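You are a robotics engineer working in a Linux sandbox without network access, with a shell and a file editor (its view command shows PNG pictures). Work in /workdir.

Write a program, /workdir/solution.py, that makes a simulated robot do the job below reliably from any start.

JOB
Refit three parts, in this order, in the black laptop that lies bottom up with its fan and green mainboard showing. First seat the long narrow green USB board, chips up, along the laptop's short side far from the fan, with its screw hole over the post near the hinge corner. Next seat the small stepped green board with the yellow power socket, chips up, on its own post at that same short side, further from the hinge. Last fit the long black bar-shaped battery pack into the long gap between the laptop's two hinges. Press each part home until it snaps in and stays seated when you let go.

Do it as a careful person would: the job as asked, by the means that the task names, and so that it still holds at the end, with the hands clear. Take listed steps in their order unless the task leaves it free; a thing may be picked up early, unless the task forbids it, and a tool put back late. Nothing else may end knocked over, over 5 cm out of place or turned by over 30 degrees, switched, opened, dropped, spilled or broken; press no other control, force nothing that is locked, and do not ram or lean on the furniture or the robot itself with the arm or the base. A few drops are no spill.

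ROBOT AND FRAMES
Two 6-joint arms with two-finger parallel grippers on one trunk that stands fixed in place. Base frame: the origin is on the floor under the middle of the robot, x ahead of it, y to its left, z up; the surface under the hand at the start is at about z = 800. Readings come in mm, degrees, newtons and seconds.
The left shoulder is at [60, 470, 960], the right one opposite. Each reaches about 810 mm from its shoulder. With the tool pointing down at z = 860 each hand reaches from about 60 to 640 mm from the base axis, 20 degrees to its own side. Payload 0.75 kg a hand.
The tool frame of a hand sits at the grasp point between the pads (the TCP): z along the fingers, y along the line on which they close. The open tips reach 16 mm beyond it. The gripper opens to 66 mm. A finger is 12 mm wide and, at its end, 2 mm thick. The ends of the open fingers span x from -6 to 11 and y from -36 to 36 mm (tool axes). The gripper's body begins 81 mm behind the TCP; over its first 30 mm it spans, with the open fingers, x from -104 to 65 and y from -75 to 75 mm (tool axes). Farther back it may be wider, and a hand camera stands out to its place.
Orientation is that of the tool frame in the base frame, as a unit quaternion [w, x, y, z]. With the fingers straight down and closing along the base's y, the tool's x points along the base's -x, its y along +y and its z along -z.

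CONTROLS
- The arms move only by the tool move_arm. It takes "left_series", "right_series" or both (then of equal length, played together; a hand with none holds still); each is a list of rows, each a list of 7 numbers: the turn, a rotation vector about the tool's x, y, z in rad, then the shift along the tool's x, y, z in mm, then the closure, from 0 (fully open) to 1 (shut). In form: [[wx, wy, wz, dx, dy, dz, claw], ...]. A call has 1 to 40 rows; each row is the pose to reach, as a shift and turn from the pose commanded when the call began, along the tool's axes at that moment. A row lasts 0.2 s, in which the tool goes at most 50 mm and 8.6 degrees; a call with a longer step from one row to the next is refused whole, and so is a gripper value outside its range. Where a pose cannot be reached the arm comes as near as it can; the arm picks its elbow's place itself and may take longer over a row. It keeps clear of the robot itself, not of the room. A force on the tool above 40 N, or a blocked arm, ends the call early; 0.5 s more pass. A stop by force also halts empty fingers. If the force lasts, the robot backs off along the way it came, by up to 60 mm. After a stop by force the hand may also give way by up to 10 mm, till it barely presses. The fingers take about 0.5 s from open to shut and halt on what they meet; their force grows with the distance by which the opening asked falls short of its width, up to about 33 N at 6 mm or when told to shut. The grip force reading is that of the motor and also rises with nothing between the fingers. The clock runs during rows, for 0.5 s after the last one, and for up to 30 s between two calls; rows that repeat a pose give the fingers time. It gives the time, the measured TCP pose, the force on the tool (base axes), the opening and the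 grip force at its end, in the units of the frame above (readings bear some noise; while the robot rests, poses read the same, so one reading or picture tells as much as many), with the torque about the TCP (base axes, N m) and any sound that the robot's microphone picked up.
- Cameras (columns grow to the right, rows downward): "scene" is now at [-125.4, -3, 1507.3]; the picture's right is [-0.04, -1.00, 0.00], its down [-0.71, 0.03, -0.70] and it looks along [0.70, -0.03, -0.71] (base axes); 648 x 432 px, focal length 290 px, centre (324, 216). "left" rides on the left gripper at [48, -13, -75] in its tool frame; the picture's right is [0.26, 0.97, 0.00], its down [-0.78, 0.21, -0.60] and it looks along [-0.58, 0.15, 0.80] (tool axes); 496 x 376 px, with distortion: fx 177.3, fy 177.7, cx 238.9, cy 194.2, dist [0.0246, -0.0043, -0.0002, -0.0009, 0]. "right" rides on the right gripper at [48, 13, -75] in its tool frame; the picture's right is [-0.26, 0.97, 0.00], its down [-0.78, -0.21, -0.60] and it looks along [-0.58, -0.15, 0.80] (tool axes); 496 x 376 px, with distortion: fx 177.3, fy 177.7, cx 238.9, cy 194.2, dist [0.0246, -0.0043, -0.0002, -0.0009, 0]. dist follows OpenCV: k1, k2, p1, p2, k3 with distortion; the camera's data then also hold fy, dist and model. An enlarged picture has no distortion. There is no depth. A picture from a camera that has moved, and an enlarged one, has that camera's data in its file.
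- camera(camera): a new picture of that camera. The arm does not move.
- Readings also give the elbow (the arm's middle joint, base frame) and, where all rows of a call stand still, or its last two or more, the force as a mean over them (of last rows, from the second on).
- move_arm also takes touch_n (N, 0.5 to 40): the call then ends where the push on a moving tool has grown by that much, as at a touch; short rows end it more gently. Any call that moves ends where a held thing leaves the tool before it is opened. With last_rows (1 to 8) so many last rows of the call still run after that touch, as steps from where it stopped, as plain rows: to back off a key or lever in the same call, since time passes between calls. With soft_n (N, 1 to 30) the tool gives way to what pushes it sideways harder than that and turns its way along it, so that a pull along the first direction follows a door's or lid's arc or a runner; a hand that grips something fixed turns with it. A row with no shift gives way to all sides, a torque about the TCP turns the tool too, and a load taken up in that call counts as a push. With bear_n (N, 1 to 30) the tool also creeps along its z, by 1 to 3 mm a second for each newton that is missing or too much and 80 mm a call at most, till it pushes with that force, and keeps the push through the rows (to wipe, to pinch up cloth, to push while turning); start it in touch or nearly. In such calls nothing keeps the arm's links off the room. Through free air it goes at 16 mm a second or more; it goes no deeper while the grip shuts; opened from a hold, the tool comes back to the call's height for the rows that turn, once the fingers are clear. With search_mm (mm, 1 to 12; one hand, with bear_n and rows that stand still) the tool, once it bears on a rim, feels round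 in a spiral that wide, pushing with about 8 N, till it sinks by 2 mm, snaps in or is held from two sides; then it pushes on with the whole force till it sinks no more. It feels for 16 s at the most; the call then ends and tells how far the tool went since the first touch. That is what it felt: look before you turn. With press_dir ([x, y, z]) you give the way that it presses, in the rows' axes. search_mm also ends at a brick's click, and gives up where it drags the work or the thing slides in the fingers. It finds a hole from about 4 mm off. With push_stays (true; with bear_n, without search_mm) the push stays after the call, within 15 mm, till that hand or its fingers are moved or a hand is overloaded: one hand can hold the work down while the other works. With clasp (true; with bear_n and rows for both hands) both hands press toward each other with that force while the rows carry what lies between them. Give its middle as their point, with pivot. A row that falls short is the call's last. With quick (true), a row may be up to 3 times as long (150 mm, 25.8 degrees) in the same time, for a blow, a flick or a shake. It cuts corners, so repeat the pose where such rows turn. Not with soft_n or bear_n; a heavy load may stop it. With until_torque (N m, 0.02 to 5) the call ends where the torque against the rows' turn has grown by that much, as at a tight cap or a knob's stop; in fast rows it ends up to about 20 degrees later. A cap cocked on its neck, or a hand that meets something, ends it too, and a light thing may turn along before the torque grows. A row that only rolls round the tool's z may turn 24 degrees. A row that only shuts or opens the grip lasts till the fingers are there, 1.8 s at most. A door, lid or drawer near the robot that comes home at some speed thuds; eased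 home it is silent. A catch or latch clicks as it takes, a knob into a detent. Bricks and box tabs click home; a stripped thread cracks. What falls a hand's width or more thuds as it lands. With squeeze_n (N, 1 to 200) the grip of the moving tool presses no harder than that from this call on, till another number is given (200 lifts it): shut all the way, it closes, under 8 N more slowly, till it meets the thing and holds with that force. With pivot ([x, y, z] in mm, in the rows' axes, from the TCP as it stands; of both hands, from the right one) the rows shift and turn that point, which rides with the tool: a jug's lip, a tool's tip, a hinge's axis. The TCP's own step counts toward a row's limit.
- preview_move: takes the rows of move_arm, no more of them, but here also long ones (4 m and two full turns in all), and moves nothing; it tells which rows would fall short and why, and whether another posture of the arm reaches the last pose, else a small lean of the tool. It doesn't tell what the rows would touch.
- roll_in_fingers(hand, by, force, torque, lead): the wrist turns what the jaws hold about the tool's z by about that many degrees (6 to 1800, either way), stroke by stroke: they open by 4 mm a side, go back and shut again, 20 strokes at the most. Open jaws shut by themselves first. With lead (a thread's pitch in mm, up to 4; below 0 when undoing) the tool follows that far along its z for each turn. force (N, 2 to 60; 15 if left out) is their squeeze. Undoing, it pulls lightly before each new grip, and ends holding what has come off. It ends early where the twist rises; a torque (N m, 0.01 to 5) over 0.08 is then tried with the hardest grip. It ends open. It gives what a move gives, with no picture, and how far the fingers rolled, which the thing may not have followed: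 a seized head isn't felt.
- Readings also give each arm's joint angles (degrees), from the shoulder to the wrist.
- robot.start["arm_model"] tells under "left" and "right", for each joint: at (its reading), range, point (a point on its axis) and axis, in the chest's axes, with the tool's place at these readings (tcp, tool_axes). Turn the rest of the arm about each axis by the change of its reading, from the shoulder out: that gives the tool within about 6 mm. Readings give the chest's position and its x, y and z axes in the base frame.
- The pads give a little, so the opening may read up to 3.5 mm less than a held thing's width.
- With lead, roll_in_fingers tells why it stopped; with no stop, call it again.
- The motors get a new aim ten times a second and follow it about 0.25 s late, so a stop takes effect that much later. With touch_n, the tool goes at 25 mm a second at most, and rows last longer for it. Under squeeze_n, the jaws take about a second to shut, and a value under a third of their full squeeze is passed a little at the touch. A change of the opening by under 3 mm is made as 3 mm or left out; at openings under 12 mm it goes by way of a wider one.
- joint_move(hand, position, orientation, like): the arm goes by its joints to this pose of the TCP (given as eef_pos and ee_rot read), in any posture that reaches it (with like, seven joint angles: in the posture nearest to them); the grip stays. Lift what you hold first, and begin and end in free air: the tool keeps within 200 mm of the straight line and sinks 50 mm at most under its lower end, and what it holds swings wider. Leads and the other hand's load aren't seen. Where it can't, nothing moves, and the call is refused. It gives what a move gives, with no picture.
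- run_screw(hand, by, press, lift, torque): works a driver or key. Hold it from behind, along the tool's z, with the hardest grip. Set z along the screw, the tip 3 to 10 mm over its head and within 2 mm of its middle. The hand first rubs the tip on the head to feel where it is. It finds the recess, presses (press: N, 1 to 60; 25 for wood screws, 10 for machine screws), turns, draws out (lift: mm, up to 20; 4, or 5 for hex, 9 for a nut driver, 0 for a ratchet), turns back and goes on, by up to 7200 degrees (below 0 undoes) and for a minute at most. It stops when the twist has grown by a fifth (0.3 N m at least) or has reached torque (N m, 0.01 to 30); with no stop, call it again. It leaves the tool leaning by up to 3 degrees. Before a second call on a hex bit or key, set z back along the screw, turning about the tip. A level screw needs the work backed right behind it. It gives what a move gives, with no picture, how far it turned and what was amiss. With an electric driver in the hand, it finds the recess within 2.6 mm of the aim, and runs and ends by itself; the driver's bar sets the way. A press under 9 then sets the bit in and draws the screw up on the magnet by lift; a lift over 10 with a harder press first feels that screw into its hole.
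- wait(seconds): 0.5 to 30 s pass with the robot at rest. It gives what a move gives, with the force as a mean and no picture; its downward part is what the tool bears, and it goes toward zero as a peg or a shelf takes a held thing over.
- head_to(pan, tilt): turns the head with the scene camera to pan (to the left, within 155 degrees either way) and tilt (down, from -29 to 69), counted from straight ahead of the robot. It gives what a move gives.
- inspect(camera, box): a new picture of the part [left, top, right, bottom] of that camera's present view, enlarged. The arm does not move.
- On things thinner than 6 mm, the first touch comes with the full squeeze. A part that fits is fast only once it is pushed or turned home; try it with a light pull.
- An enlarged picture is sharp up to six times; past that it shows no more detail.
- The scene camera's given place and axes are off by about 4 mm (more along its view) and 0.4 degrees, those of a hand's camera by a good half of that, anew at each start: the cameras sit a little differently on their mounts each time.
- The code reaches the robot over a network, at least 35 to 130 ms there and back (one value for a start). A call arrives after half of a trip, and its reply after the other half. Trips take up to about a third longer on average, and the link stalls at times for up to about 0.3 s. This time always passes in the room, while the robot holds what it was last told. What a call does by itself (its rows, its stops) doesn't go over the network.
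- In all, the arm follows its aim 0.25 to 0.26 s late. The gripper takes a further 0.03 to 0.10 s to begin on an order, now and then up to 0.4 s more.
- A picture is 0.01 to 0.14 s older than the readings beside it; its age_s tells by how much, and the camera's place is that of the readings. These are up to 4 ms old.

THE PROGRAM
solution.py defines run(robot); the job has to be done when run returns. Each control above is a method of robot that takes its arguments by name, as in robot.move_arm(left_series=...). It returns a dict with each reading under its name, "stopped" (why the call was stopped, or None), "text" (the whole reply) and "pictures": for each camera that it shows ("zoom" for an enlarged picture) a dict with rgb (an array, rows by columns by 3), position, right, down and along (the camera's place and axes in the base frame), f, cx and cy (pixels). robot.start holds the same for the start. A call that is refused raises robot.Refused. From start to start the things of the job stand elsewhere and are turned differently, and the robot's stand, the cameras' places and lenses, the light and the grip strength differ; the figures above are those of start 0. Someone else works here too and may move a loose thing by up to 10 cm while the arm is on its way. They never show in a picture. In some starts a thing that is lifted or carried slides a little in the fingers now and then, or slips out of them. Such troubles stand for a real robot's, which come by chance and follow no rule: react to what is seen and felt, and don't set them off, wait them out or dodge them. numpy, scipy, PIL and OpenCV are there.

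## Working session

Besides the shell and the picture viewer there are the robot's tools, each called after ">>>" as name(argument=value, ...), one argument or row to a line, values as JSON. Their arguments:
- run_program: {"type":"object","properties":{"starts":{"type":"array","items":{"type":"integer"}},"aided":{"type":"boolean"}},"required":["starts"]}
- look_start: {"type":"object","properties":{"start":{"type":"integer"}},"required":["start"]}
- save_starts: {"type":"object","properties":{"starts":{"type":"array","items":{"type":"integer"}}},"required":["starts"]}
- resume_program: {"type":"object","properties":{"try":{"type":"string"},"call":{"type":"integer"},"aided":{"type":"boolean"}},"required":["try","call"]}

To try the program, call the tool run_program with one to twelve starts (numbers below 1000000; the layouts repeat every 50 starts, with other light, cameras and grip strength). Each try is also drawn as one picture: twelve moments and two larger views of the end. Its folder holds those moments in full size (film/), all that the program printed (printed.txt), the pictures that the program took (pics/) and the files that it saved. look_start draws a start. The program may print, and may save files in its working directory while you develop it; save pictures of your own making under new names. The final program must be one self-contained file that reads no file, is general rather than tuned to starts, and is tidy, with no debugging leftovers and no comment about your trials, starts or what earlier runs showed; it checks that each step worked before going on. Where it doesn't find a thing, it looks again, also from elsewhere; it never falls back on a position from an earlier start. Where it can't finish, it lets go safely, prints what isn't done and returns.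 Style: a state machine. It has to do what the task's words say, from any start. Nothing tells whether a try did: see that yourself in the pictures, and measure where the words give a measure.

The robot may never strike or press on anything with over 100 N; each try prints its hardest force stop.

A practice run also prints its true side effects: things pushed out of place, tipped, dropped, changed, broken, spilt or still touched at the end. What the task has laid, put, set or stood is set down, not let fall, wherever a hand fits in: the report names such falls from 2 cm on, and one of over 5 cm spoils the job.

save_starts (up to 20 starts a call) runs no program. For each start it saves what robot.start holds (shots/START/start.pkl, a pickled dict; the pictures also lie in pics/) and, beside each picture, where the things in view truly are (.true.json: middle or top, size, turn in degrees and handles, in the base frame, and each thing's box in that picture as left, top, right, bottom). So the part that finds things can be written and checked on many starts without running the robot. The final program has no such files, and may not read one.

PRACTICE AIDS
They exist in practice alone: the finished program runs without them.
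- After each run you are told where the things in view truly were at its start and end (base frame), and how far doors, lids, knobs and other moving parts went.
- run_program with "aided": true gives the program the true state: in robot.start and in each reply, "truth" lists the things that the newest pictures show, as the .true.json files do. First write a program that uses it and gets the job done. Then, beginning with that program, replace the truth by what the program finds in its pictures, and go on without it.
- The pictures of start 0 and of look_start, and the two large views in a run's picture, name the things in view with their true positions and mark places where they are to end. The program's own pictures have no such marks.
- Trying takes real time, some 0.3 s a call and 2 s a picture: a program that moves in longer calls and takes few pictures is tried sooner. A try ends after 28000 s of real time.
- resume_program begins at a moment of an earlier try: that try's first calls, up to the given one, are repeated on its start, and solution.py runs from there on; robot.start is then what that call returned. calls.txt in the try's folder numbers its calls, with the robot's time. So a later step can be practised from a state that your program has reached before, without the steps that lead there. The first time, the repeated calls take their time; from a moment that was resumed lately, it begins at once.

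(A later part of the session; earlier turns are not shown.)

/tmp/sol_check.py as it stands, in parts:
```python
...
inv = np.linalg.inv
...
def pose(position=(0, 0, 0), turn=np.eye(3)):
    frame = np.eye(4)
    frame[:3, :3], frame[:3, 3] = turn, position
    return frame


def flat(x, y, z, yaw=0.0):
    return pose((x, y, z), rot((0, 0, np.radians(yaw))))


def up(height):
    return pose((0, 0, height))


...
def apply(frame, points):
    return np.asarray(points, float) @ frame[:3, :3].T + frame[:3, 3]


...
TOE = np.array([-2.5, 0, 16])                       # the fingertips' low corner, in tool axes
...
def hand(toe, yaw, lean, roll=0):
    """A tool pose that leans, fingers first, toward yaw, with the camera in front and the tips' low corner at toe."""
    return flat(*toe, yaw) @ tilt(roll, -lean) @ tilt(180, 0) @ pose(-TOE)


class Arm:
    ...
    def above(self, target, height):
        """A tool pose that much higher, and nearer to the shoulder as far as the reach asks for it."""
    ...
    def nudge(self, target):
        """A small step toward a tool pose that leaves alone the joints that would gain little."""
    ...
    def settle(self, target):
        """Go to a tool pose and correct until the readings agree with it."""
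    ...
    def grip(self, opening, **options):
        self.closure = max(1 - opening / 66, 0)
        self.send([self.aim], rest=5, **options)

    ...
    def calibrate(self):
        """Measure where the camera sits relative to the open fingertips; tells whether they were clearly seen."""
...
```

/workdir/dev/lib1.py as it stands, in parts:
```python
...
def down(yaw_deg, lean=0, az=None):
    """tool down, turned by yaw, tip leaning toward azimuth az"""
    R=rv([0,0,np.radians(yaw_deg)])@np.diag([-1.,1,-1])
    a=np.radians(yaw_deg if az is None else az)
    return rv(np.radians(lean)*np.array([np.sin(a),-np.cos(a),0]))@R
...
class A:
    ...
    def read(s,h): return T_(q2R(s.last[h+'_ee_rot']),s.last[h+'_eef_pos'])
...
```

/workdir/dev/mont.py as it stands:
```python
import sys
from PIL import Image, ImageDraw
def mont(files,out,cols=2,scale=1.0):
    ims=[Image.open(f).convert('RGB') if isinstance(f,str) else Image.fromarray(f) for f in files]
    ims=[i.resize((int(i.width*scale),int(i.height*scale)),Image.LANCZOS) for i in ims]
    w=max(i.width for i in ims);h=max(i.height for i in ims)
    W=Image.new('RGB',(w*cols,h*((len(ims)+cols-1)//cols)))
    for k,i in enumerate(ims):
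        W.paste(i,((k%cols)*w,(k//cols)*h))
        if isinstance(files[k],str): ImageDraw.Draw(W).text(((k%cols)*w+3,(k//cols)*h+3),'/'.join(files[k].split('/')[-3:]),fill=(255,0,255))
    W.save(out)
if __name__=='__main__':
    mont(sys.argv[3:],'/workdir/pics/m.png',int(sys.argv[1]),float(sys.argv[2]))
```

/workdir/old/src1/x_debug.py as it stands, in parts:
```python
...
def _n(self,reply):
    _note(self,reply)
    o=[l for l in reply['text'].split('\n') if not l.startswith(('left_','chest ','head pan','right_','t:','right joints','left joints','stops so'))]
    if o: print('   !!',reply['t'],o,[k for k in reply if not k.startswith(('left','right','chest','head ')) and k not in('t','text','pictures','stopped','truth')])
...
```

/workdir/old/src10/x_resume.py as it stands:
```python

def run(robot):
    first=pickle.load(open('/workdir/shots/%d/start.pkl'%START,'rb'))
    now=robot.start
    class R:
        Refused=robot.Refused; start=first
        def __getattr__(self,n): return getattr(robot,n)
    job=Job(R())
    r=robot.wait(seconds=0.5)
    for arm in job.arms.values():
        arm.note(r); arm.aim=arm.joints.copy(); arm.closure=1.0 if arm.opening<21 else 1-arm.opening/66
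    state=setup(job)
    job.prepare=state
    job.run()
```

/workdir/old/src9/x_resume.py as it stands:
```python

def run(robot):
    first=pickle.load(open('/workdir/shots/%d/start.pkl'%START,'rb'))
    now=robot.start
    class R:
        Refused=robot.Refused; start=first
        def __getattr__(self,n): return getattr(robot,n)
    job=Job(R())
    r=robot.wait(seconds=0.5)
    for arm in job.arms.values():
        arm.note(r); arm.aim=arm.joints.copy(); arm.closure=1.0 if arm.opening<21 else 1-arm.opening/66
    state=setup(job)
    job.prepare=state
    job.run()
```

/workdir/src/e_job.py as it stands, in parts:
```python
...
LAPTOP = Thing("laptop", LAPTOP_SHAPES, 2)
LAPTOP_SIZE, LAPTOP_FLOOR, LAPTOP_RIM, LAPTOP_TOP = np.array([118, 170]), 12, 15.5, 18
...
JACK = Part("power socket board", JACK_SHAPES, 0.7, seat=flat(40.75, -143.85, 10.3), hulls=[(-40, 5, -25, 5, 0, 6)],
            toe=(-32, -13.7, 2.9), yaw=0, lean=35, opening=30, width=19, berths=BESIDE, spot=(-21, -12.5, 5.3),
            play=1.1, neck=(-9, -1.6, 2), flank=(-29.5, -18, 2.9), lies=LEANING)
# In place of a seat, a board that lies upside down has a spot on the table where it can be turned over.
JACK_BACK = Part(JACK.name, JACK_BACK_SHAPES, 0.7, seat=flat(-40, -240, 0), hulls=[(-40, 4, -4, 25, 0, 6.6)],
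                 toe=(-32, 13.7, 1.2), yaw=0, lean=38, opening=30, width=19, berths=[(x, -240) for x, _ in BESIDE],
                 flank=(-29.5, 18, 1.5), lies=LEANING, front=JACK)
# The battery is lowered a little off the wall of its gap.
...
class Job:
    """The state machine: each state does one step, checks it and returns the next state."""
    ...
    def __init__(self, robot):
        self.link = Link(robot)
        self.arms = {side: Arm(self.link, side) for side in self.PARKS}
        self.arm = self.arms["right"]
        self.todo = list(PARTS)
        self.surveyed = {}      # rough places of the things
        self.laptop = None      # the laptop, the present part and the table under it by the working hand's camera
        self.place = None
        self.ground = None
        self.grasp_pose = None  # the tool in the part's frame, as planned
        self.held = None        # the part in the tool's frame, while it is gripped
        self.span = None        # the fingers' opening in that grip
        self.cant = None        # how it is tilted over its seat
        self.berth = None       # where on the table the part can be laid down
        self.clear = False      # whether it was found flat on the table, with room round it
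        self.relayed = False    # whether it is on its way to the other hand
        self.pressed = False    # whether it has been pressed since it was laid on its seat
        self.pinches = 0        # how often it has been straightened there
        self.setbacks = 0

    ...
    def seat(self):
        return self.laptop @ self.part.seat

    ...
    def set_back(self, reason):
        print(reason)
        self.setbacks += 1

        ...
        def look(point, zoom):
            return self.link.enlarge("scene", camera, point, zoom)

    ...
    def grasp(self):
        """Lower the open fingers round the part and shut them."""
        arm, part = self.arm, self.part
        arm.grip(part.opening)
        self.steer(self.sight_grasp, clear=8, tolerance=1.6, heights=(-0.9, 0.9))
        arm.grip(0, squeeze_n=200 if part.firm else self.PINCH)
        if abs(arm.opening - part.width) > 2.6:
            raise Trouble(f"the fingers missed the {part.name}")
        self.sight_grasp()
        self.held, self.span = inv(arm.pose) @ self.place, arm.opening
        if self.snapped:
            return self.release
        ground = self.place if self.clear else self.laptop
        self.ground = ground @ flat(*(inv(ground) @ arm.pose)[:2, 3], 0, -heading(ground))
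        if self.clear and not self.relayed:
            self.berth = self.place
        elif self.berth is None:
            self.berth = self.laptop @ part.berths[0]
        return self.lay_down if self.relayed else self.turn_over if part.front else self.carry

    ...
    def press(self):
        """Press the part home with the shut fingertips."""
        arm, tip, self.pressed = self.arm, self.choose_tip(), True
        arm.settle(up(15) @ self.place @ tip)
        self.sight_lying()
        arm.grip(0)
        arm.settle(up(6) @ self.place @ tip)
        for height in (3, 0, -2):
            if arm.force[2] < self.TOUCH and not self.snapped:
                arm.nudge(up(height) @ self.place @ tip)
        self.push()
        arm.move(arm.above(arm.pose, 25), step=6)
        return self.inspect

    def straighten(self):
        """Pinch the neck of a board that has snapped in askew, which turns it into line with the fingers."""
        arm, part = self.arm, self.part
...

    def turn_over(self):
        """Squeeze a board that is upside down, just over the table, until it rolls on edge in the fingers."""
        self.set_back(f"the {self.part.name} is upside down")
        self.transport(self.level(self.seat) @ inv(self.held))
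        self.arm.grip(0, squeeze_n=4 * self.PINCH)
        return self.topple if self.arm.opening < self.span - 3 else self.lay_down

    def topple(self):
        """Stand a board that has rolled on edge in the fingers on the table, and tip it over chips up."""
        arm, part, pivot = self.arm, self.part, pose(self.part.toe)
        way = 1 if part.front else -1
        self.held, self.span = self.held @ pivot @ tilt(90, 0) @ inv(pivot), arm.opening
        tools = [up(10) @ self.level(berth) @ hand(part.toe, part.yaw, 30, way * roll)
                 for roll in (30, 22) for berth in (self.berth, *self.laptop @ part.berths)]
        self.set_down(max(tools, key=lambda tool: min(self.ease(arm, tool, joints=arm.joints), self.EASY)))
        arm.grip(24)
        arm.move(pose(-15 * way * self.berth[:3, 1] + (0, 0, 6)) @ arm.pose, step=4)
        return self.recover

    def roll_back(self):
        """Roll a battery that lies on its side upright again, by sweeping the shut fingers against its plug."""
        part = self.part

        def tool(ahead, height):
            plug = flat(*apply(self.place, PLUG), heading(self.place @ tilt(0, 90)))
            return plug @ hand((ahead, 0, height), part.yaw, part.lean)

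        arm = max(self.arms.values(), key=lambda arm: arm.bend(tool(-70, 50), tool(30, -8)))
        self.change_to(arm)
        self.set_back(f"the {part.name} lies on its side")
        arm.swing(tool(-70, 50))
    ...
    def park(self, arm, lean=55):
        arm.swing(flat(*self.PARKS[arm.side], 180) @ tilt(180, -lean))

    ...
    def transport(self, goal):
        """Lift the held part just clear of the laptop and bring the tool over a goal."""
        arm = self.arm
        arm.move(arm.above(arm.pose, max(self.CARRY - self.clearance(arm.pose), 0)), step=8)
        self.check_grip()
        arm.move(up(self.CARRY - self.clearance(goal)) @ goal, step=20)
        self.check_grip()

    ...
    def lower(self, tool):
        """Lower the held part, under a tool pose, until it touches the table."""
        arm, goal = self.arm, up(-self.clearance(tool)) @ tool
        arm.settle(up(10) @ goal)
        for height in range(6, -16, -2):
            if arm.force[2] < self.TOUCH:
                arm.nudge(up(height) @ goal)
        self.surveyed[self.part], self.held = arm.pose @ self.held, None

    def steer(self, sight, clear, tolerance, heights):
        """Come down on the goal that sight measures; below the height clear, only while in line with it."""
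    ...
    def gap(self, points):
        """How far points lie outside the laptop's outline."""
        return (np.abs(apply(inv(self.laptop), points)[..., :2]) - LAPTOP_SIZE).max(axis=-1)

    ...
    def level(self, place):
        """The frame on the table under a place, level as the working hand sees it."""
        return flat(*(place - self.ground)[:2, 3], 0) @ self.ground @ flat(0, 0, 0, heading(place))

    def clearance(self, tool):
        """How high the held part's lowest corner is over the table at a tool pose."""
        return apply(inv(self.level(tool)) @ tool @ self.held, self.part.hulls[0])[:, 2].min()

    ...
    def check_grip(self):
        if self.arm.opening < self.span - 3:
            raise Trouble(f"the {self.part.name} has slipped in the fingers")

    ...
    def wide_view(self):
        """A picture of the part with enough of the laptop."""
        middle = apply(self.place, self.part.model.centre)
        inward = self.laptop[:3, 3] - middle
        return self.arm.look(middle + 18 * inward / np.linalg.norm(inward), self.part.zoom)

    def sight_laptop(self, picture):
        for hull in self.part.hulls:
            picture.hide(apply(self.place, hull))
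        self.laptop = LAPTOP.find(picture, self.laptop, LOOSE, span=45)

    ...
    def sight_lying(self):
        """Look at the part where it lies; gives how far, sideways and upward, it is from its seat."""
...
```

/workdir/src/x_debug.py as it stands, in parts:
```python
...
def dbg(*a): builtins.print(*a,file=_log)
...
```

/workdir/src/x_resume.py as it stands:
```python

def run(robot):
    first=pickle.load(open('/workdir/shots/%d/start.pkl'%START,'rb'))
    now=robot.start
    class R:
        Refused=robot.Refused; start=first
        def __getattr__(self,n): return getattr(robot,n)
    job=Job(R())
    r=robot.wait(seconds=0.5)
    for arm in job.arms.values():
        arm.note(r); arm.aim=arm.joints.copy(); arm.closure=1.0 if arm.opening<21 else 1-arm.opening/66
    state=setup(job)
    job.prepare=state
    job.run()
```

View /workdir/pics/m.png

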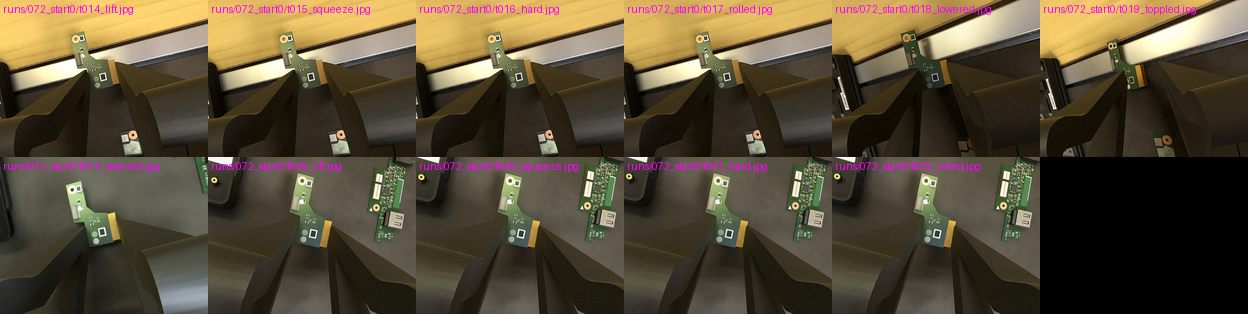

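```bash
cd /workdir && python3 - <<'E'
p='src/e_job.py'; s=open(p).read()
def rep(old,new):
    global s
    assert s.count(old)==1,(s.count(old),old); s=s.replace(old,new)
a=s.index('    def turn_over(self):'); b=s.index('    def topple(self):')
s=s[:a]+'''    def turn_over(self):
        """Roll the wrist until the board hangs by one end, and drag the other over the table to lay it chips up."""
        arm, part = self.arm, self.part
        length = part.hulls[0][:, 0].max() - part.toe[0]

        def tools(site):
            glide = [site @ hand((x, 0, length + z), 180, -52) for x, z in ((20, 12), (-30, -4), (-45, -14))]
            return site @ hand((20, 0, length + 12), 0, part.lean), *glide

        def ease(site):
            ahead, *glide = tools(site)
            return min(self.ease(arm, ahead, joints=arm.joints), self.ease(arm, *glide), self.EASY)

        sites = self.laptop @ part.berths
        site = max((self.level(site) @ flat(0, 0, 0, turn) for turn in (0, -25, 25, 50) for site in sites), key=ease)
        self.set_back(f"the {part.name} is upside down")
        if not ease(site):
            return self.lay_down
        ahead, hanging, *glide = tools(site)
        self.transport(ahead)
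        arm.move(ahead)
        arm.swing(hanging)
        self.check_grip()
        self.surveyed[part], self.held = site, None
        arm.settle(hanging)
        for tool in glide:
            arm.move(tool, step=4)
        return self.recover

'''+s[b:]
rep('''toe=(-32, 13.7, 1.2)''','''toe=(-32, 13.7, 0.2)''')
rep('''flank=(-29.5, 18, 1.5)''','''flank=(-29.5, 18, 1.5)''')
rep('''            arm.grip(0)
            if arm.opening > 2 and self.setbacks < self.ATTEMPTS + 2:
                if self.snapped:
                    return self.release
                return self.lay_down if arm.opening > self.span - 3 or self.part.front else self.topple
            self.surveyed[self.part], self.held = arm.pose @ self.held, None
''','''            arm.grip(0)
            self.fumbles += 1
            if arm.opening < 2:
                self.surveyed[self.part], self.held = arm.pose @ self.held, None
            elif self.snapped:
                return self.release
            elif self.fumbles < 3:
                return self.lay_down if arm.opening > self.span - 3 else self.topple
            else:
                self.lower(arm.pose)
''')
rep('''        """Lower the held part, under a tool pose, until it touches the table."""
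        arm, goal = self.arm, up(-self.clearance(tool)) @ tool
        arm.settle(up(10) @ goal)
        for height in range(6, -16, -2):
            if arm.force[2] < self.TOUCH:
                arm.nudge(up(height) @ goal)
        self.surveyed[self.part], self.held = arm.pose @ self.held, None
''','''        """Lower the held part, under a tool pose, until it touches down."""
        arm, goal = self.arm, up(-self.clearance(tool)) @ tool
        self.surveyed[self.part], self.held = goal @ self.held, None
        top = 10 + LAPTOP_TOP * (self.gap(apply(goal, TOE)) < self.ROOM)
        arm.settle(up(top) @ goal)
        for height in range(top - 4, -16, -2):
            if arm.force[2] < self.TOUCH:
                arm.nudge(up(height) @ goal)
''')
rep('''        self.held, self.span = inv(arm.pose) @ self.place, arm.opening
        if self.snapped:''','''        self.held, self.span, self.fumbles = inv(arm.pose) @ self.place, arm.opening, 0
        if self.snapped:''')
rep('''        self.cant = None        # how it is tilted over its seat
''','''        self.fumbles = 0        # how often something has gone wrong in that grip
        self.cant = None        # how it is tilted over its seat
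''')
open(p,'w').write(s)
E
cat > src/x_flip.py <<'E'

_init=Job.__init__
def _i(self,robot): _init(self,robot); self.todo=self.todo[1:2]
Job.__init__=_i
def snap(self,tag):
    p=self.arm.look(apply(self.arm.pose,TOE),1.5); cv2.imwrite('t%03d_%s.jpg'%(p.n,tag),p.rgb[...,::-1]); dbg('SNAP',p.n,tag,self.arm.opening,self.arm.force,apply(self.arm.pose,TOE))
_carry=Job.carry; _n=[0]
def carry(self):
    _n[0]+=1
    if _n[0]>1: return _carry(self)
    JACK.berths,b=JACK_BACK.berths,JACK.berths
    try: return self.turn_over()
    finally: JACK.berths=b
Job.carry=carry
_to=Job.turn_over
def turn_over(self):
    A=self.arm; mv=A.move
    def move(t,step=25): mv(t,step); step==4 and snap(self,'glide')
    sw=A.swing
    def swing(t): sw(t); snap(self,'hang')
    A.move,A.swing=move,swing
    try: return _to(self)
    finally: del A.move,A.swing
Job.turn_over=turn_over
E
./mk src/x_debug.py src/x_flip.py
```

```text
(no output)
```

>>> run_program(
  starts=[0,3],
)

```text
start 0: the program ran to its end; ended at 502 s after 428 calls; force stops 0; side effects: jack board tipped; picture: runs/073_start0/film.png
truly, at the start (base frame, mm): opened laptop middle [495.0, 77.0, 814.0], turned -91.0 degrees; usb board middle [460.0, -199.0, 803.0], turned -90.0 degrees; laptop battery pack middle [333.0, 100.0, 809.0], turned -90.0 degrees; power jack board middle [578.0, -192.0, 803.0], turned -90.0 degrees; cooling fan middle [464.0, 189.0, 814.0], turned to -0.0 degrees (shut 0.0, open 360.0); laptop lid middle [504.0, 77.0, 803.0], turned to -0.0 degrees (shut 0.0, open 135.0); wireless card middle [662.0, -348.0, 801.0], turned -78.0 degrees; clock battery middle [550.0, 240.0, 819.0], turned -91.0 degrees
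truly, at the end (base frame, mm): opened laptop middle [495.0, 77.0, 814.0], turned -91.0 degrees; usb board middle [459.0, -204.0, 803.0], turned -86.0 degrees; clock battery middle [550.0, 240.0, 819.0], turned -91.0 degrees; power jack board middle [370.0, -160.0, 814.0], turned -134.0 degrees; cooling fan middle [464.0, 189.0, 814.0], turned to -0.0 degrees (shut 0.0, open 360.0); wireless card middle [662.0, -348.0, 801.0], turned -78.0 degrees; nylon spudger middle [607.0, 619.0, 802.0], turned -89.0 degrees; laptop battery pack middle [333.0, 100.0, 809.0], turned -90.0 degrees; grey aerial lead middle [498.0, -25.0, 811.0]; black aerial lead middle [493.0, -22.0, 811.0]; laptop lid middle [504.0, 77.0, 803.0], turned to -0.0 degrees (shut 0.0, open 135.0); dust brush middle [635.0, 625.0, 808.0], turned -86.0 degrees; red tester screwdriver middle [800.0, -438.0, 811.0], turned -123.0 degrees
truly, parts that move: cooling fan turns from 0 (shut) to 360 (open) degrees: -0 at the start, -0 to -0 on the way, -0 at the end; laptop lid turns from 0 (shut) to 135 (open) degrees: -0 at the start, -0 to -0 on the way, -0 at the end; right top drawer slides from 0 (shut) to 340 (open) mm: 0 at the start, 0 to 0 on the way, 0 at the end
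the power socket board is upside down
the power socket board is upside down
turn_over: the right arm was stopped: stopped in row 6 (right hand): the held thing left the tool; the commanded pose is now the measured one
grasp: the right arm was stopped: stopped in row 3 (right hand): the held thing left the tool; the commanded pose is now the measured one
the power socket board is upside down
turn_over: the right arm was stopped: stopped in row 5 (right hand): the held thing left the tool; the commanded pose is now the measured one
the power socket board is upside down
turn_over: the right arm was stopped: stopped in row 15 (right hand): the held thing left the tool; the commanded pose is now the measured one
the power socket board is upside down
turn_over: the right arm was stopped: stopped in row 7 (right hand): the held thing left the tool; the commanded pose is now the measured one
Not done: power socket board

start 3: the program ran to its end; ended at 328 s after 267 calls; force stops 0; side effects: none; picture: runs/073_start3/film.png
truly, at the start (base frame, mm): opened laptop middle [534.0, 197.0, 814.0], turned -93.0 degrees; laptop battery pack middle [333.0, 200.0, 809.0], turned -90.0 degrees; usb board middle [460.0, -99.0, 803.0], turned -90.0 degrees; black aerial lead middle [529.0, 98.0, 811.0]; grey aerial lead middle [535.0, 95.0, 811.0]; cooling fan middle [506.0, 310.0, 814.0], turned to -0.0 degrees (shut 0.0, open 360.0); laptop lid middle [543.0, 197.0, 803.0], turned to -0.0 degrees (shut 0.0, open 135.0); power jack board middle [578.0, -92.0, 803.0], turned -90.0 degrees; clock battery middle [593.0, 358.0, 819.0], turned -93.0 degrees
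truly, at the end (base frame, mm): opened laptop middle [534.0, 197.0, 814.0], turned -93.0 degrees; cooling fan middle [506.0, 310.0, 814.0], turned to 0.0 degrees (shut 0.0, open 360.0); clock battery middle [593.0, 358.0, 819.0], turned -93.0 degrees; laptop battery pack middle [333.0, 200.0, 809.0], turned -90.0 degrees; laptop lid middle [543.0, 197.0, 803.0], turned to -0.0 degrees (shut 0.0, open 135.0); usb board middle [460.0, -99.0, 803.0], turned -90.0 degrees; wireless card middle [662.0, -248.0, 801.0], turned -78.0 degrees; black aerial lead middle [529.0, 98.0, 811.0]; grey aerial lead middle [535.0, 95.0, 811.0]; red tester screwdriver middle [800.0, -338.0, 811.0], turned -123.0 degrees; power jack board middle [551.0, 42.0, 814.0], turned -92.0 degrees
truly, parts that move: cooling fan turns from 0 (shut) to 360 (open) degrees: -0 at the start, -0 to -0 on the way, 0 at the end; laptop lid turns from 0 (shut) to 135 (open) degrees: -0 at the start, -0 to -0 on the way, -0 at the end; right top drawer slides from 0 (shut) to 340 (open) mm: 0 at the start, 0 to 0 on the way, 0 at the end
the power socket board is upside down
the power socket board is upside down
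turn_over: the right arm was stopped: stopped in row 9 (right hand): the held thing left the tool; the commanded pose is now the measured one
All three parts are seated.
```

```bash
cd /workdir && ./lg 073 0 "== turn_over" | grep -v " search " | awk '/ g /{l=$0;n++;next} l{print "("n")",l;l="";n=0} {print}' | grep -v "spot laptop\|== survey\|== plan\|== approach\|== recover" | cut -c1-130 | head -70;  ./lg 073 3 "== turn_over" "== carry" | grep -v " search " | awk '/ g /{l=$0;n++;next} l{print "("n")",l;l="";n=0} {print}' | grep -v "spot laptop\|== survey\|== plan\|== approach\|== recover" | cut -c1-130; python3 dev/mont.py 4 0.6 runs/073_start0/t*.jpg runs/073_start3/t*.jpg
```

```text
== turn_over 35.7 jack
>>> the jack is upside down
SNAP 15 hang 20.2 [1.52 0.07 4.84] [423.33 -159.64 845.59]
SNAP 16 glide 20.2 [3.44 2.85 7.12] [374.87 -160.49 833.67]
SNAP 17 glide 19.1 [2.36 3.89 5.28] [356.49 -159.1 823.12]
spot jack 24 ('back', array([382.69, -176.14, 800 , 0 , 0 , -16.07])) 0.86
plan right lean 38 False [111, 89]
grasp_pose [-0 -38 -0] bend 109
== grasp 84.7 jack
(17) 42 g 0.89*4 [-0.9 -0.1 2] [-0.2 -0.8 -0.8] F [-5.88 -9.97 8.53] 20.0
== turn_over 119.7 jack
>>> the jack is upside down
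 !! 124.4 move_arm ['stopped in row 6 (right hand): the held thing left the tool; the commanded pose is now the measured one'] Non
>>> turn_over: the right arm was stopped: stopped in row 6 (right hand): the held thing left the tool; the commanded pose is now t
spot jack 46 ('back', array([463.14, -179.27, 800 , 0 , 0 , 3.31])) 0.87
plan right lean 38 False [74, 89]
grasp_pose [-0 -38 -0] bend 85
== grasp 151.7 jack
(27) 74 g 0.90 [0.3 0.6 2.9] [-0 0.2 0.4] F [-6.36 -6.6 11.51] 30.1
 !! 206.3 move_arm ['stopped in row 3 (right hand): the held thing left the tool; the commanded pose is now the measured one'] Non
>>> grasp: the right arm was stopped: stopped in row 3 (right hand): the held thing left the tool; the commanded pose is now the m
spot jack 78 ('back', array([464.36, -177.76, 800 , 0 , 0 , 5.94])) 0.86
plan right lean 38 False [68, 89]
grasp_pose [-0 -38 -0] bend 75
== grasp 231.8 jack
(17) 96 g 0.89*4 [-1.9 -0.1 2.3] [-0.2 -1 -1.1] F [-5.73 -5.07 11.43] 20.0
== turn_over 264.1 jack
>>> the jack is upside down
 !! 266.6 move_arm ['stopped in row 5 (right hand): the held thing left the tool; the commanded pose is now the measured one'] Non
>>> turn_over: the right arm was stopped: stopped in row 5 (right hand): the held thing left the tool; the commanded pose is now t
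spot jack 100 ('back', array([468.86, -174.53, 800 , 0 , 0 , 13.76])) 0.87
plan right lean 38 False [52, 89]
grasp_pose [-0 -38 -0] bend 59
== grasp 294.2 jack
(14) 115 g 0.88*4 [-1.9 -0.1 1.7] [0.1 -3.4 -0.4] F [-4.13 -2.44 8.71] 20.0
== turn_over 319.1 jack
>>> the jack is upside down
SNAP 116 hang 20.0 [3.1 2.45 6.7] [415.55 -148.84 844.18]
 !! 340.7 move_arm ['stopped in row 15 (right hand): the held thing left the tool; the commanded pose is now the measured one'] No
>>> turn_over: the right arm was stopped: stopped in row 15 (right hand): the held thing left the tool; the commanded pose is now 
spot jack 120 ('back', array([411.96, -172.21, 800 , 0 , 0 , 46.16])) 0.87
plan right lean 35 True [94, 96]
grasp_pose [27 -27 87] bend 93
== grasp 364.1 jack
(6) 127 g 0.87 [0.5 -0.8 1.2] [0.2 -0.3 0.2] F [-4.91 -3.13 -0.46] 17.7
== lay_down 381.3 jack
cant [0 0] bend 96 now [28 36 92 34 69 55]
spot jack 131 ('back', array([451.55, -159.63, 800 , 0 , 0 , -0.64])) 0.88
plan right lean 38 False [88, 89]
grasp_pose [-0 -38 -0] bend 94
== grasp 420.6 jack
(24) 156 g 0.89*4 [-2.4 -0.2 1.9] [-0.1 -0.8 2] F [-4.67 -2.47 9.73] 20.2
== turn_over 470.0 jack
>>> the jack is upside down
SNAP 157 hang 20.2 [2.61 2.22 5.13] [420.92 -157.63 844.31]
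SNAP 158 glide 20.2 [1.64 1.32 7.36] [372.4 -158.04 831.65]
 !! 491.3 move_arm ['stopped in row 7 (right hand): the held thing left the tool; the commanded pose is now the measured one'] Non
>>> turn_over: the right arm was stopped: stopped in row 7 (right hand): the held thing left the tool; the commanded pose is now t
== finish 499.2 jack
>>> Not done: jack
end 501.6
== turn_over 113.5 jack
>>> the jack is upside down
SNAP 34 hang 20.2 [9.22 -18.34 -7.22] [450.73 -56.71 855.3]
SNAP 35 glide 20.2 [8.01 -15.2 -8.26] [408.64 -31.33 841.75]
SNAP 36 glide 20.2 [4.47 -7.66 2.69] [394.79 -26 832.85]
spot jack 43 ('back', array([373.83, -60.48, 800 , 0 , 0 , -42.28])) 0.90
plan right lean 38 False [53, 75]
grasp_pose [-0 -38 -0] bend 42
== grasp 165.7 jack
(19) 63 g 0.89*4 [-2 -0.1 1.7] [-0.8 -4 -1.1] F [2.71 7.86 8.43] 20.2
== turn_over 203.4 jack
>>> the jack is upside down
SNAP 64 hang 20.0 [1.39 0.63 4.55] [445.98 -38.24 849.26]
 !! 221.1 move_arm ['stopped in row 9 (right hand): the held thing left the tool; the commanded pose is now the measured one'] Non
>>> turn_over: the right arm was stopped: stopped in row 9 (right hand): the held thing left the tool; the commanded pose is now t
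spot jack 71 ('', array([417.67, -26.77, 800 , 0 , 0 , 8.53])) 0.89
plan left lean 35 False [49, 57]
grasp_pose [-0 -35 -0] bend 56
== grasp 248.8 jack
```

View /workdir/pics/m.png

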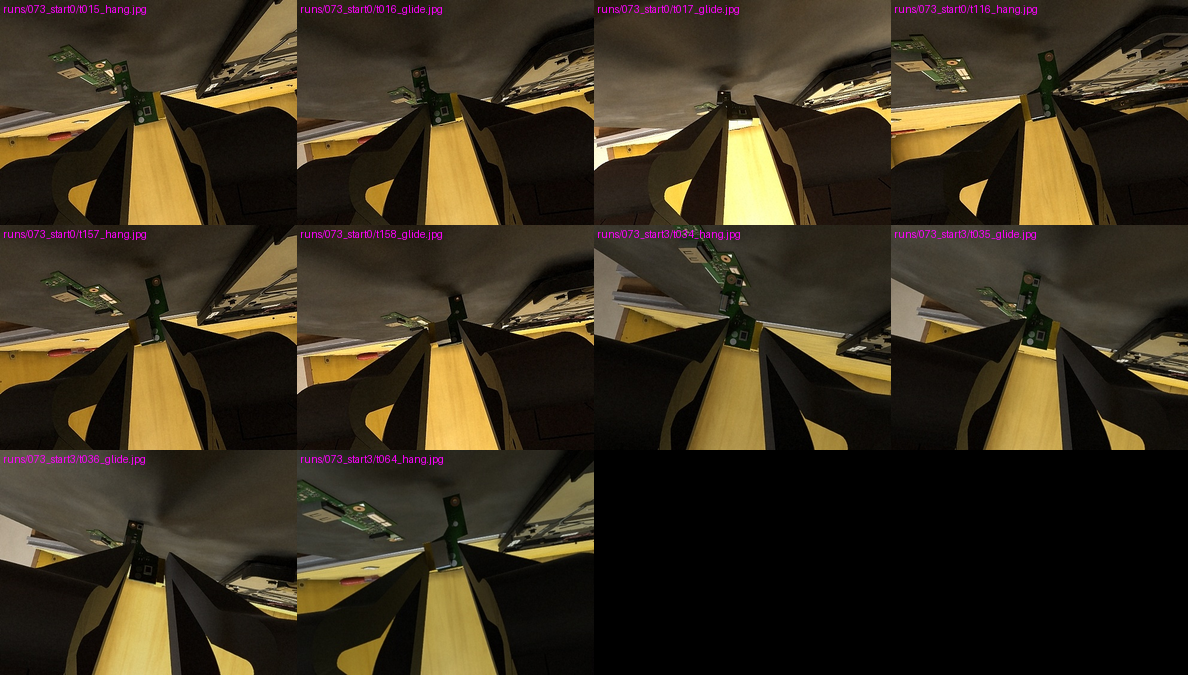

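```bash
cd /workdir && python3 - <<'E'
p='src/e_job.py'; s=open(p).read()
def rep(old,new):
    global s
    assert s.count(old)==1,(s.count(old),old); s=s.replace(old,new)
rep('''toe=(-32, 13.7, 0.2), yaw=0, lean=38, opening=30, width=19,''','''toe=(-31, 17.3, 2.8), yaw=0, lean=38, opening=26, width=15,''')
rep('''flank=(-29.5, 18, 1.5)''','''flank=(-29.5, 18, 2.5)''')
rep('''hulls=[(-40, 4, -4, 25, 0, 6.6)]''','''hulls=[(-40, 4, -4, 25, 1.5, 6.6)]''')
open(p,'w').write(s)
E
./mk src/x_debug.py src/x_flip.py; python3 dev/mont.py 3 0.8 runs/073_start0/v04[012].jpg; grep -n "inspect\|head_to" runs/073_start0/calls.txt | sed -n 18,30p
```

```text
41:41 58.0 s inspect
46:46 67.5 s head_to
48:48 67.7 s inspect
49:49 69.1 s inspect
50:50 69.2 s inspect
51:51 69.4 s inspect
52:52 71.1 s inspect
53:53 72.8 s inspect
54:54 74.6 s inspect
58:58 84.8 s inspect
60:60 87.7 s inspect
66:66 94.5 s inspect
70:70 98.1 s inspect
```

View /workdir/pics/m.png

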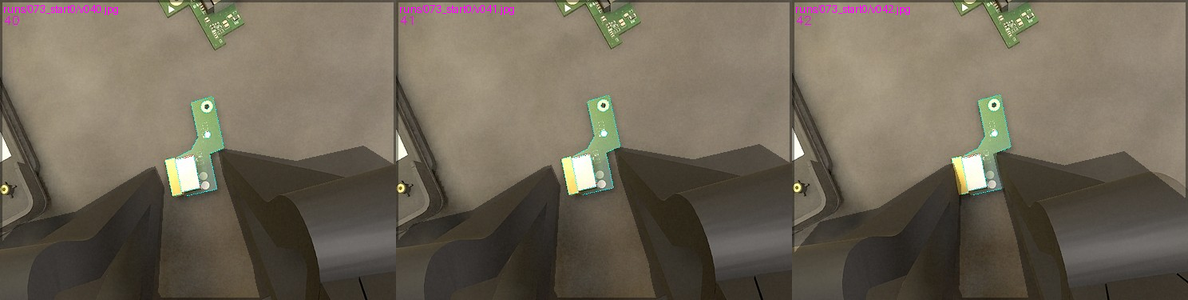

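>>> run_program(
  starts=[0,1],
)

```text
start 0: the program ran to its end; ended at 356 s after 291 calls; force stops 0; side effects: none; picture: runs/074_start0/film.png
truly, at the start (base frame, mm): opened laptop middle [495.0, 77.0, 814.0], turned -91.0 degrees; usb board middle [460.0, -199.0, 803.0], turned -90.0 degrees; laptop battery pack middle [333.0, 100.0, 809.0], turned -90.0 degrees; power jack board middle [578.0, -192.0, 803.0], turned -90.0 degrees; cooling fan middle [464.0, 189.0, 814.0], turned to -0.0 degrees (shut 0.0, open 360.0); laptop lid middle [504.0, 77.0, 803.0], turned to -0.0 degrees (shut 0.0, open 135.0); wireless card middle [662.0, -348.0, 801.0], turned -78.0 degrees; clock battery middle [550.0, 240.0, 819.0], turned -91.0 degrees
truly, at the end (base frame, mm): opened laptop middle [495.0, 77.0, 814.0], turned -91.0 degrees; usb board middle [460.0, -199.0, 803.0], turned -90.0 degrees; clock battery middle [550.0, 240.0, 819.0], turned -91.0 degrees; cooling fan middle [464.0, 189.0, 814.0], turned to 0.0 degrees (shut 0.0, open 360.0); wireless card middle [662.0, -348.0, 801.0], turned -78.0 degrees; power jack board middle [515.0, -77.0, 814.0], turned -94.0 degrees; nylon spudger middle [607.0, 619.0, 802.0], turned -89.0 degrees; laptop battery pack middle [333.0, 100.0, 809.0], turned -90.0 degrees; laptop lid middle [503.0, 77.0, 803.0], turned to -0.0 degrees (shut 0.0, open 135.0); dust brush middle [635.0, 625.0, 808.0], turned -86.0 degrees; grey aerial lead middle [498.0, -25.0, 811.0]; black aerial lead middle [493.0, -22.0, 811.0]; red tester screwdriver middle [800.0, -438.0, 811.0], turned -123.0 degrees
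truly, parts that move: cooling fan turns from 0 (shut) to 360 (open) degrees: -0 at the start, -0 to -0 on the way, 0 at the end; laptop lid turns from 0 (shut) to 135 (open) degrees: -0 at the start, -0 to -0 on the way, -0 at the end; right top drawer slides from 0 (shut) to 340 (open) mm: 0 at the start, 0 to 0 on the way, 0 at the end
the power socket board is upside down
grasp: the fingers missed the power socket board
the power socket board is upside down
All three parts are seated.

start 1: the program ran to its end; ended at 366 s after 246 calls; force stops 0; side effects: none; picture: runs/074_start1/film.png
truly, at the start (base frame, mm): opened laptop middle [470.0, 110.0, 814.0], turned -87.0 degrees; cooling fan middle [431.0, 219.0, 814.0], turned to -0.0 degrees (shut 0.0, open 360.0); usb board middle [410.0, -99.0, 803.0], turned -90.0 degrees; laptop battery pack middle [283.0, 200.0, 809.0], turned -90.0 degrees; laptop lid middle [479.0, 110.0, 803.0], turned to -0.0 degrees (shut 0.0, open 135.0); clock battery middle [513.0, 276.0, 819.0], turned -87.0 degrees; black aerial lead middle [475.0, 11.0, 811.0]; grey aerial lead middle [481.0, 9.0, 811.0]; power jack board middle [528.0, -92.0, 803.0], turned -90.0 degrees; wireless card middle [612.0, -248.0, 801.0], turned -78.0 degrees
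truly, at the end (base frame, mm): opened laptop middle [470.0, 110.0, 814.0], turned -87.0 degrees; clock battery middle [513.0, 276.0, 819.0], turned -87.0 degrees; cooling fan middle [431.0, 219.0, 814.0], turned to 0.0 degrees (shut 0.0, open 360.0); wireless card middle [612.0, -248.0, 801.0], turned -78.0 degrees; laptop battery pack middle [283.0, 200.0, 809.0], turned -90.0 degrees; usb board middle [398.0, -99.0, 803.0], turned -92.0 degrees; laptop lid middle [479.0, 110.0, 803.0], turned to -0.0 degrees (shut 0.0, open 135.0); power jack board middle [502.0, -42.0, 814.0], turned -87.0 degrees; red tester screwdriver middle [750.0, -338.0, 811.0], turned -123.0 degrees; grey aerial plug middle [488.0, 61.0, 811.0], turned -56.0 degrees; grey aerial lead middle [481.0, 9.0, 811.0]; black aerial lead middle [475.0, 11.0, 811.0]; nylon spudger middle [557.0, 719.0, 802.0], turned -89.0 degrees; bottom cover middle [794.0, 531.0, 843.0], turned -165.0 degrees; old laptop middle [781.0, 579.0, 823.0], turned -85.0 degrees; dust brush middle [585.0, 725.0, 808.0], turned -86.0 degrees
truly, parts that move: cooling fan turns from 0 (shut) to 360 (open) degrees: -0 at the start, -0 to -0 on the way, 0 at the end; laptop lid turns from 0 (shut) to 135 (open) degrees: -0 at the start, -0 to -0 on the way, -0 at the end; right top drawer slides from 0 (shut) to 340 (open) mm: 0 at the start, 0 to 0 on the way, 0 at the end
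the power socket board is upside down
grasp: the fingers missed the power socket board
grasp: the fingers missed the power socket board
the power socket board is upside down
grasp: the power socket board is not where it was
All three parts are seated.
```

```bash
cd /workdir && cat > lq <<'E'
#!/bin/bash
./lg "$@" | grep -v " search " | awk '/ g /{l=$0;n++;next} l{print "("n")",l;l="";n=0} {print}' | grep -v "spot laptop\|spot bat\|== survey\|== plan\|== approach\|== recover\|== inspect\|^ push\|^ !!.*left the" | sed 's/array(//; s/; the commanded.*//' | cut -c1-125
E
chmod +x lq; ./lq 074 0 "== turn_over"; ./lq 074 1 "== turn_over" "== carry"
```

```text
== turn_over 38.0 jack
>>> the jack is upside down
SNAP 15 hang 20.0 [1.97 0.32 5.1] [421.43 -162.68 847.09]
SNAP 16 glide 20.0 [7.2 11.62 -9.47] [373.2 -160.2 836.02]
SNAP 17 glide 20.0 [2.23 4.19 7.14] [356.72 -158.11 825.15]
spot jack 24 ('back', [380.77, -182.33, 800 , 0 , 0 , -24.72])) 0.87
plan right lean 38 False [105, 90]
grasp_pose [-0 -38 -0] bend 104
== grasp 86.3 jack
(7) 32 g 0.90 [-0.4 -1.6 0.3] [0.2 -0.2 0.1] F [-3.91 -9.21 5.78] 24.8
>>> grasp: the fingers missed the jack
spot jack 36 ('back', [383.27, -181.57, 800 , 0 , 0 , -25.4])) 0.87
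plan right lean 38 False [104, 90]
grasp_pose [-0 -38 -0] bend 103
== grasp 133.6 jack
(7) 44 g 0.90 [1.1 -0.2 -0.1] [-0.5 -2.5 -0.9] F [-3.41 -3.18 7.62] 13.1
== turn_over 148.1 jack
>>> the jack is upside down
SNAP 45 hang 13.1 [1.75 1.46 5.29] [421.53 -158.51 843.57]
SNAP 46 glide 13.3 [2.97 2.02 7.45] [374.38 -159.55 829.98]
SNAP 47 glide 13.1 [3.06 3.28 5.95] [357.59 -158.77 816.6]
spot jack 54 ('', [382.94, -129.92, 800 , 0 , 0 , 3.52])) 0.90
plan right lean 35 False [86, 77]
grasp_pose [-0 -35 -0] bend 90
== grasp 195.0 jack
(6) 61 g 0.87 [-1 -0.1 -1.4] [0.8 0.2 1.1] F [-3.18 -5.76 4.71] 20.2
== carry 207.8 jack
cant [0 0] bend 75 now [63 23 117 -57 37 -74]
== land 212.9 jack
cant [0 0] bend 80 now [51 42 74 -38 49 -106]
62 s 0.83 0.95*4 [3.2 3.1 17] [-4.2 0.6 0.1] toe [-32.9 -13.7 1.2] F [-13.14 -16.63 1.97] 20.2
63 s 0.79 0.95 [-0.8 0.7 10.6] [0.4 0.2 0.2] toe [-32.9 -13.7 1.2] F [0.1 0.32 2.24] 20.2
64 s 0.79 0.94 [0.3 1 11.5] [0.5 -0.1 0.1] toe [-32.9 -13.7 1.2] F [-2.38 -3.92 3.99] 20.2
65 s 0.80 0.95 [0.2 1.6 11.6] [0.6 -0.4 0] toe [-32.9 -13.7 1.2] F [1.84 1.8 5.18] 20.2
66 s 0.80 0.96 [-1 -0.3 10.9] [-0.4 -0.2 -0.1] toe [-32.9 -13.7 1.2] F [4.03 3.69 -1.68] 20.2
67 s 0.79 0.95 [-1 1.1 9.7] [0.1 -0.2 -0.1] toe [-32.9 -13.7 1.2] F [-1.8 -1.37 4.95] 20.2
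68 s 0.81 0.95 [-0.7 0.5 9.5] [-0.1 -0.2 -0] toe [-32.9 -13.7 1.1] F [3.85 5.9 -1.08] 20.2
69 s 0.82 0.97 [-0.4 0.7 6.6] [-0 -0.4 -0] toe [-32.9 -13.7 1.2] F [0.07 1.39 4.67] 20.2
== release 224.3 jack
71 s 0.86 0.96 [0.1 0.5 1.1] [-0.2 -2.6 -1.7] toe [-32.8 -14.6 30.6] F [3.2 3.25 -8.45] 40.2
== press 230.6 jack
tip 2 lean 32 bend 76
73 s 0.87 0.97 [0.1 0.5 1.1] [-0.2 -2.5 -1.7] toe [-20.8 -12.5 20.4] F [2.25 1.89 -1.36] 40.2
 !! 248.9 move_arm ['heard: snap'] snap None
75 s 0.84 0.97 [-0.1 0.1 -0.1] [-0.5 -0.4 -3] toe [-19.9 -10.6 31.1] F [1.97 1.54 -8.49] 40.0
== straighten 254.2 jack
(9) 84 g 0.82 [0 -1 -0.4] [0.4 -0 0] F [-4.63 -4.61 4.76] 20.9
86 s 0.88 0.97 [-0.1 0 -0.2] [-0.1 -0.3 -3.1] toe [-10 -3.2 25.3] F [-0.85 -2.69 -8.56] 40.0
== straighten 284.1 jack
(8) 94 g 0.79 [-0.1 0.3 -0.5] [0.7 0.4 0.3] F [-11.84 -14.27 3.73] 19.1
96 s 0.88 0.97 [-0.1 0.1 -0.2] [-0.1 -0.3 -3.1] toe [-8.9 -1.6 28.5] F [0.97 0.55 -8.27] 40.2
== straighten 312.1 jack
(12) 108 g 0.82 [0.7 -0.5 1] [0.2 -0 0] F [-8.3 -8.77 -1.81] 19.3
110 s 0.90 0.97 [-0 0.2 -0.3] [-0 -0.2 -3] toe [-6.6 1.1 30.2] F [0.22 -0.33 -8.39] 40.2
== next_part 344.5 jack
== finish 346.2 
>>> All three parts are seated.
end 355.8
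== turn_over 35.0 jack
>>> the jack is upside down
SNAP 14 hang 20.2 [2.45 2.38 4.82] [419.72 -131.19 843.86]
SNAP 15 glide 20.2 [6.88 11.39 -7.63] [371.95 -134.27 834.21]
SNAP 16 glide 18.6 [1.9 2.36 5.28] [352.71 -133.97 818.85]
spot jack 23 ('back', [373.29, -137.49, 800 , 0 , 0 , -10.76])) 0.81
plan right lean 38 False [106, 89]
grasp_pose [-0 -38 -0] bend 106
== grasp 84.2 jack
(6) 30 g 0.75*10 [-0.1 -0.9 -0] [1.5 -0.4 -0.3] F [-0.71 -0.83 4.94] 26.6
>>> grasp: the fingers missed the jack
spot jack 34 ('back', [374.69, -133.87, 800 , 0 , 0 , -12.16])) 0.86
plan right lean 38 False [104, 89]
grasp_pose [-0 -38 -0] bend 104
== grasp 131.5 jack
(6) 41 g 0.75*10 [-0.3 -1.1 -0.4] [0.7 -0.2 0.1] F [-2.2 -4.56 5.35] 26.1
>>> grasp: the fingers missed the jack
spot jack 45 ('back', [373.94, -130.16, 800 , 0 , 0 , -12.82])) 0.84
plan right lean 38 False [102, 89]
grasp_pose [-0 -38 -0] bend 103
== grasp 177.9 jack
(6) 52 g 0.84 [-0 -0.3 0.5] [0.8 -0 -0.1] F [-2.15 -6.47 4.33] 12.8
== turn_over 193.3 jack
>>> the jack is upside down
SNAP 53 hang 13.0 [1.97 2.56 4.62] [420 -128.55 840.16]
SNAP 54 glide 13.0 [6.72 11.48 -8.13] [371.69 -130.77 831.04]
SNAP 55 glide 13.1 [3.04 1.93 5.25] [354.69 -132.6 817.05]
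spot jack 62 ('', [382.27, -99.82, 800 , 0 , 0 , 7.22])) 0.84
plan right lean 35 False [85, 72]
grasp_pose [-0 -35 -0] bend 91
== grasp 240.8 jack
(5) 68 g 0.66*50 [0.1 -1.3 3.3] [-0.4 -0.3 -0.2] F [-2.85 -7.53 5.16] 29.1
>>> grasp: the jack is not where it was
spot jack 73 ('', [384.31, -100.18, 800 , 0 , 0 , 7.15])) 0.85
plan right lean 35 False [85, 72]
grasp_pose [-0 -35 -0] bend 92
== grasp 282.0 jack
```

```bash
cd /workdir && awk '$2>250 && $2<258' runs/074_start0/calls.txt; cat > src/x_r0.py <<'E'
START=0
def setup(job):
    job.todo=[JACK]; job.link.sounds.append('snap'); A=job.arm
    job.laptop=flat(495,77,800,-1); job.place=job.seat; job.surveyed[LAPTOP]=job.laptop
    A.eye=inv(pose((0,0,0)))@A.eye
    def exp():
        A.grip(66); A.move(A.above(A.pose,40)); 
        for lean in (55,65,45):
            job.park(A,lean)
            if A.calibrate(): break
        A.swing(up(110)@job.seat@hand(JACK.toe,0,35)); A.move(up(40)@job.seat@hand(JACK.toe,0,35)); A.grip(40)
        job.sight_laptop(job.wide_view()); job.place=job.seat
        job.sight_lying()
        job.grasp_pose=hand((-4,-1.6,2),0,35); A.grip(22)
        job.steer(job.sight_grasp, clear=7, tolerance=0.7, heights=(-1, 1))
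        A.grip(0,squeeze_n=6); job.sight_lying()
        p0=A.pose
        for d in (1,2,3,4,2,0,-2,-3):
            A.move(pose(d*job.laptop[:3,1])@p0,step=1); dbg('shift',d,(A.pose-p0)[:3,3]); job.sight_lying()
        A.move(p0,step=1); A.grip(22); A.move(A.above(A.pose,25),step=6); job.sight_lying()
    return exp
E
./mk src/x_debug.py src/x_resume.py src/x_r0.py
```

```text
189 250.3 s move_arm
190 252.2 s move_arm
191 254.2 s move_arm
192 254.3 s inspect
193 254.4 s inspect
194 257.4 s move_arm
195 257.4 s inspect
```

>>> resume_program(
  try="074_start0",
  call=193,
)

```text
start 0: the program ran to its end; ended at 316 s after 60 calls; force stops 0; side effects: none; picture: runs/075_start0/film.png
truly, at the start (base frame, mm): opened laptop middle [495.0, 77.0, 814.0], turned -91.0 degrees; usb board middle [460.0, -199.0, 803.0], turned -90.0 degrees; laptop battery pack middle [333.0, 100.0, 809.0], turned -90.0 degrees; power jack board middle [578.0, -192.0, 803.0], turned -90.0 degrees; cooling fan middle [464.0, 189.0, 814.0], turned to -0.0 degrees (shut 0.0, open 360.0); laptop lid middle [504.0, 77.0, 803.0], turned to -0.0 degrees (shut 0.0, open 135.0); wireless card middle [662.0, -348.0, 801.0], turned -78.0 degrees; clock battery middle [550.0, 240.0, 819.0], turned -91.0 degrees
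truly, at the end (base frame, mm): opened laptop middle [495.0, 77.0, 814.0], turned -91.0 degrees; power jack board middle [516.0, -77.0, 815.0], turned -94.0 degrees; grey aerial lead middle [499.0, -24.0, 811.0]; black aerial lead middle [493.0, -22.0, 811.0]; laptop lid middle [504.0, 77.0, 803.0], turned to -0.0 degrees (shut 0.0, open 135.0); usb board middle [460.0, -199.0, 803.0], turned -90.0 degrees; laptop battery pack middle [333.0, 100.0, 809.0], turned -90.0 degrees; cooling fan middle [465.0, 189.0, 814.0], turned to -0.0 degrees (shut 0.0, open 360.0); clock battery middle [550.0, 240.0, 819.0], turned -91.0 degrees; wireless card middle [662.0, -348.0, 801.0], turned -78.0 degrees; nylon spudger middle [607.0, 619.0, 802.0], turned -89.0 degrees; dust brush middle [635.0, 625.0, 808.0], turned -86.0 degrees
truly, parts that move: cooling fan turns from 0 (shut) to 360 (open) degrees: -0 at the start, -0 to -0 on the way, -0 at the end; laptop lid turns from 0 (shut) to 135 (open) degrees: -0 at the start, -0 to -0 on the way, -0 at the end; right top drawer slides from 0 (shut) to 340 (open) mm: 0 at the start, 0 to 0 on the way, 0 at the end
Not done: power socket board
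```

```bash
cd /workdir && ./lq 075 0
```

```text
cal right True 0.95 [-2.28 0.28 3.39 0.05 0 -0.1]
4 s 0.84 0.97 [-0 0.1 0] [-0.5 -0.2 -3.1] toe [-27 -14.5 40.3] F [2.74 4.59 5.18] 39.1
(8) 12 g 0.84 [0.2 0.1 0.9] [0.5 0.2 0.3] F [-7.19 -8.46 3.28] 23.0
14 s 0.68*10 0.92 [0 0.1 -0.3] [-0 -0.1 -2.6] toe [-3.7 -1.7 2.5] F [-9.17 -10.99 4.15] 10.1
 !! 295.2 move_arm ['heard: pop'] pop None
shift 1 [0.3 0.5 0.4]
16 s 0.68*50 0.93 [0.6 1.2 -2] [7.8 -3.5 -2.4] toe [-3.9 -2.2 2.8] F [-17.96 -21.99 3.03] 10.1
shift 2 [0.8 1 1.2]
18 s 0.70*14 0.93 [0.2 1.4 3.4] [-16.4 -0.2 -4.6] toe [-3.6 -1 2.1] F [-6.6 -8.55 5.13] 9.9
shift 3 [1.2 1.4 1]
20 s 0.68*50 0.93 [0.7 1.2 0.6] [0 -0.1 -2.5] toe [-3.7 -1.8 2.5] F [-16.26 -21.43 5.56] 9.9
shift 4 [1 1.5 1]
22 s 0.71*25 0.92 [0.3 1.3 0.8] [5.9 2.5 -1.7] toe [-3.5 -2.1 2.1] F [-15.99 -22.76 4.23] 9.9
shift 2 [1.1 1.4 1.2]
24 s 0.71*25 0.92 [0.1 1.1 1.6] [7 3 -1.5] toe [-3.3 -2.2 1.4] F [12.13 12.34 -5] 9.9
shift 0 [0.8 1 1.1]
26 s 0.74*10 0.92 [0.2 0.9 0.5] [6.9 2.2 -1] toe [-3.6 -2.2 2.4] F [16.59 19.77 -4.92] 9.9
shift -2 [-0.3 -0.1 1.5]
28 s 0.69*10 0.92 [-0.9 -0.2 1] [0.1 -0 -2] toe [-3.6 -1.8 2.5] F [15.77 17.4 -6.51] 9.9
shift -3 [-0.2 -0.2 1.1]
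30 s 0.68*10 0.91 [-0.7 -0.4 0.7] [0 -0.1 -1.6] toe [-3.6 -1.8 2.6] F [8.85 12.09 6.74] 9.9
32 s 0.89 0.92 [-0.1 0.3 0.6] [0 -0.9 -3] toe [-3.9 -0.2 26.6] F [-0.78 -2.24 -9.15] 22.1
>>> Not done: jack
```

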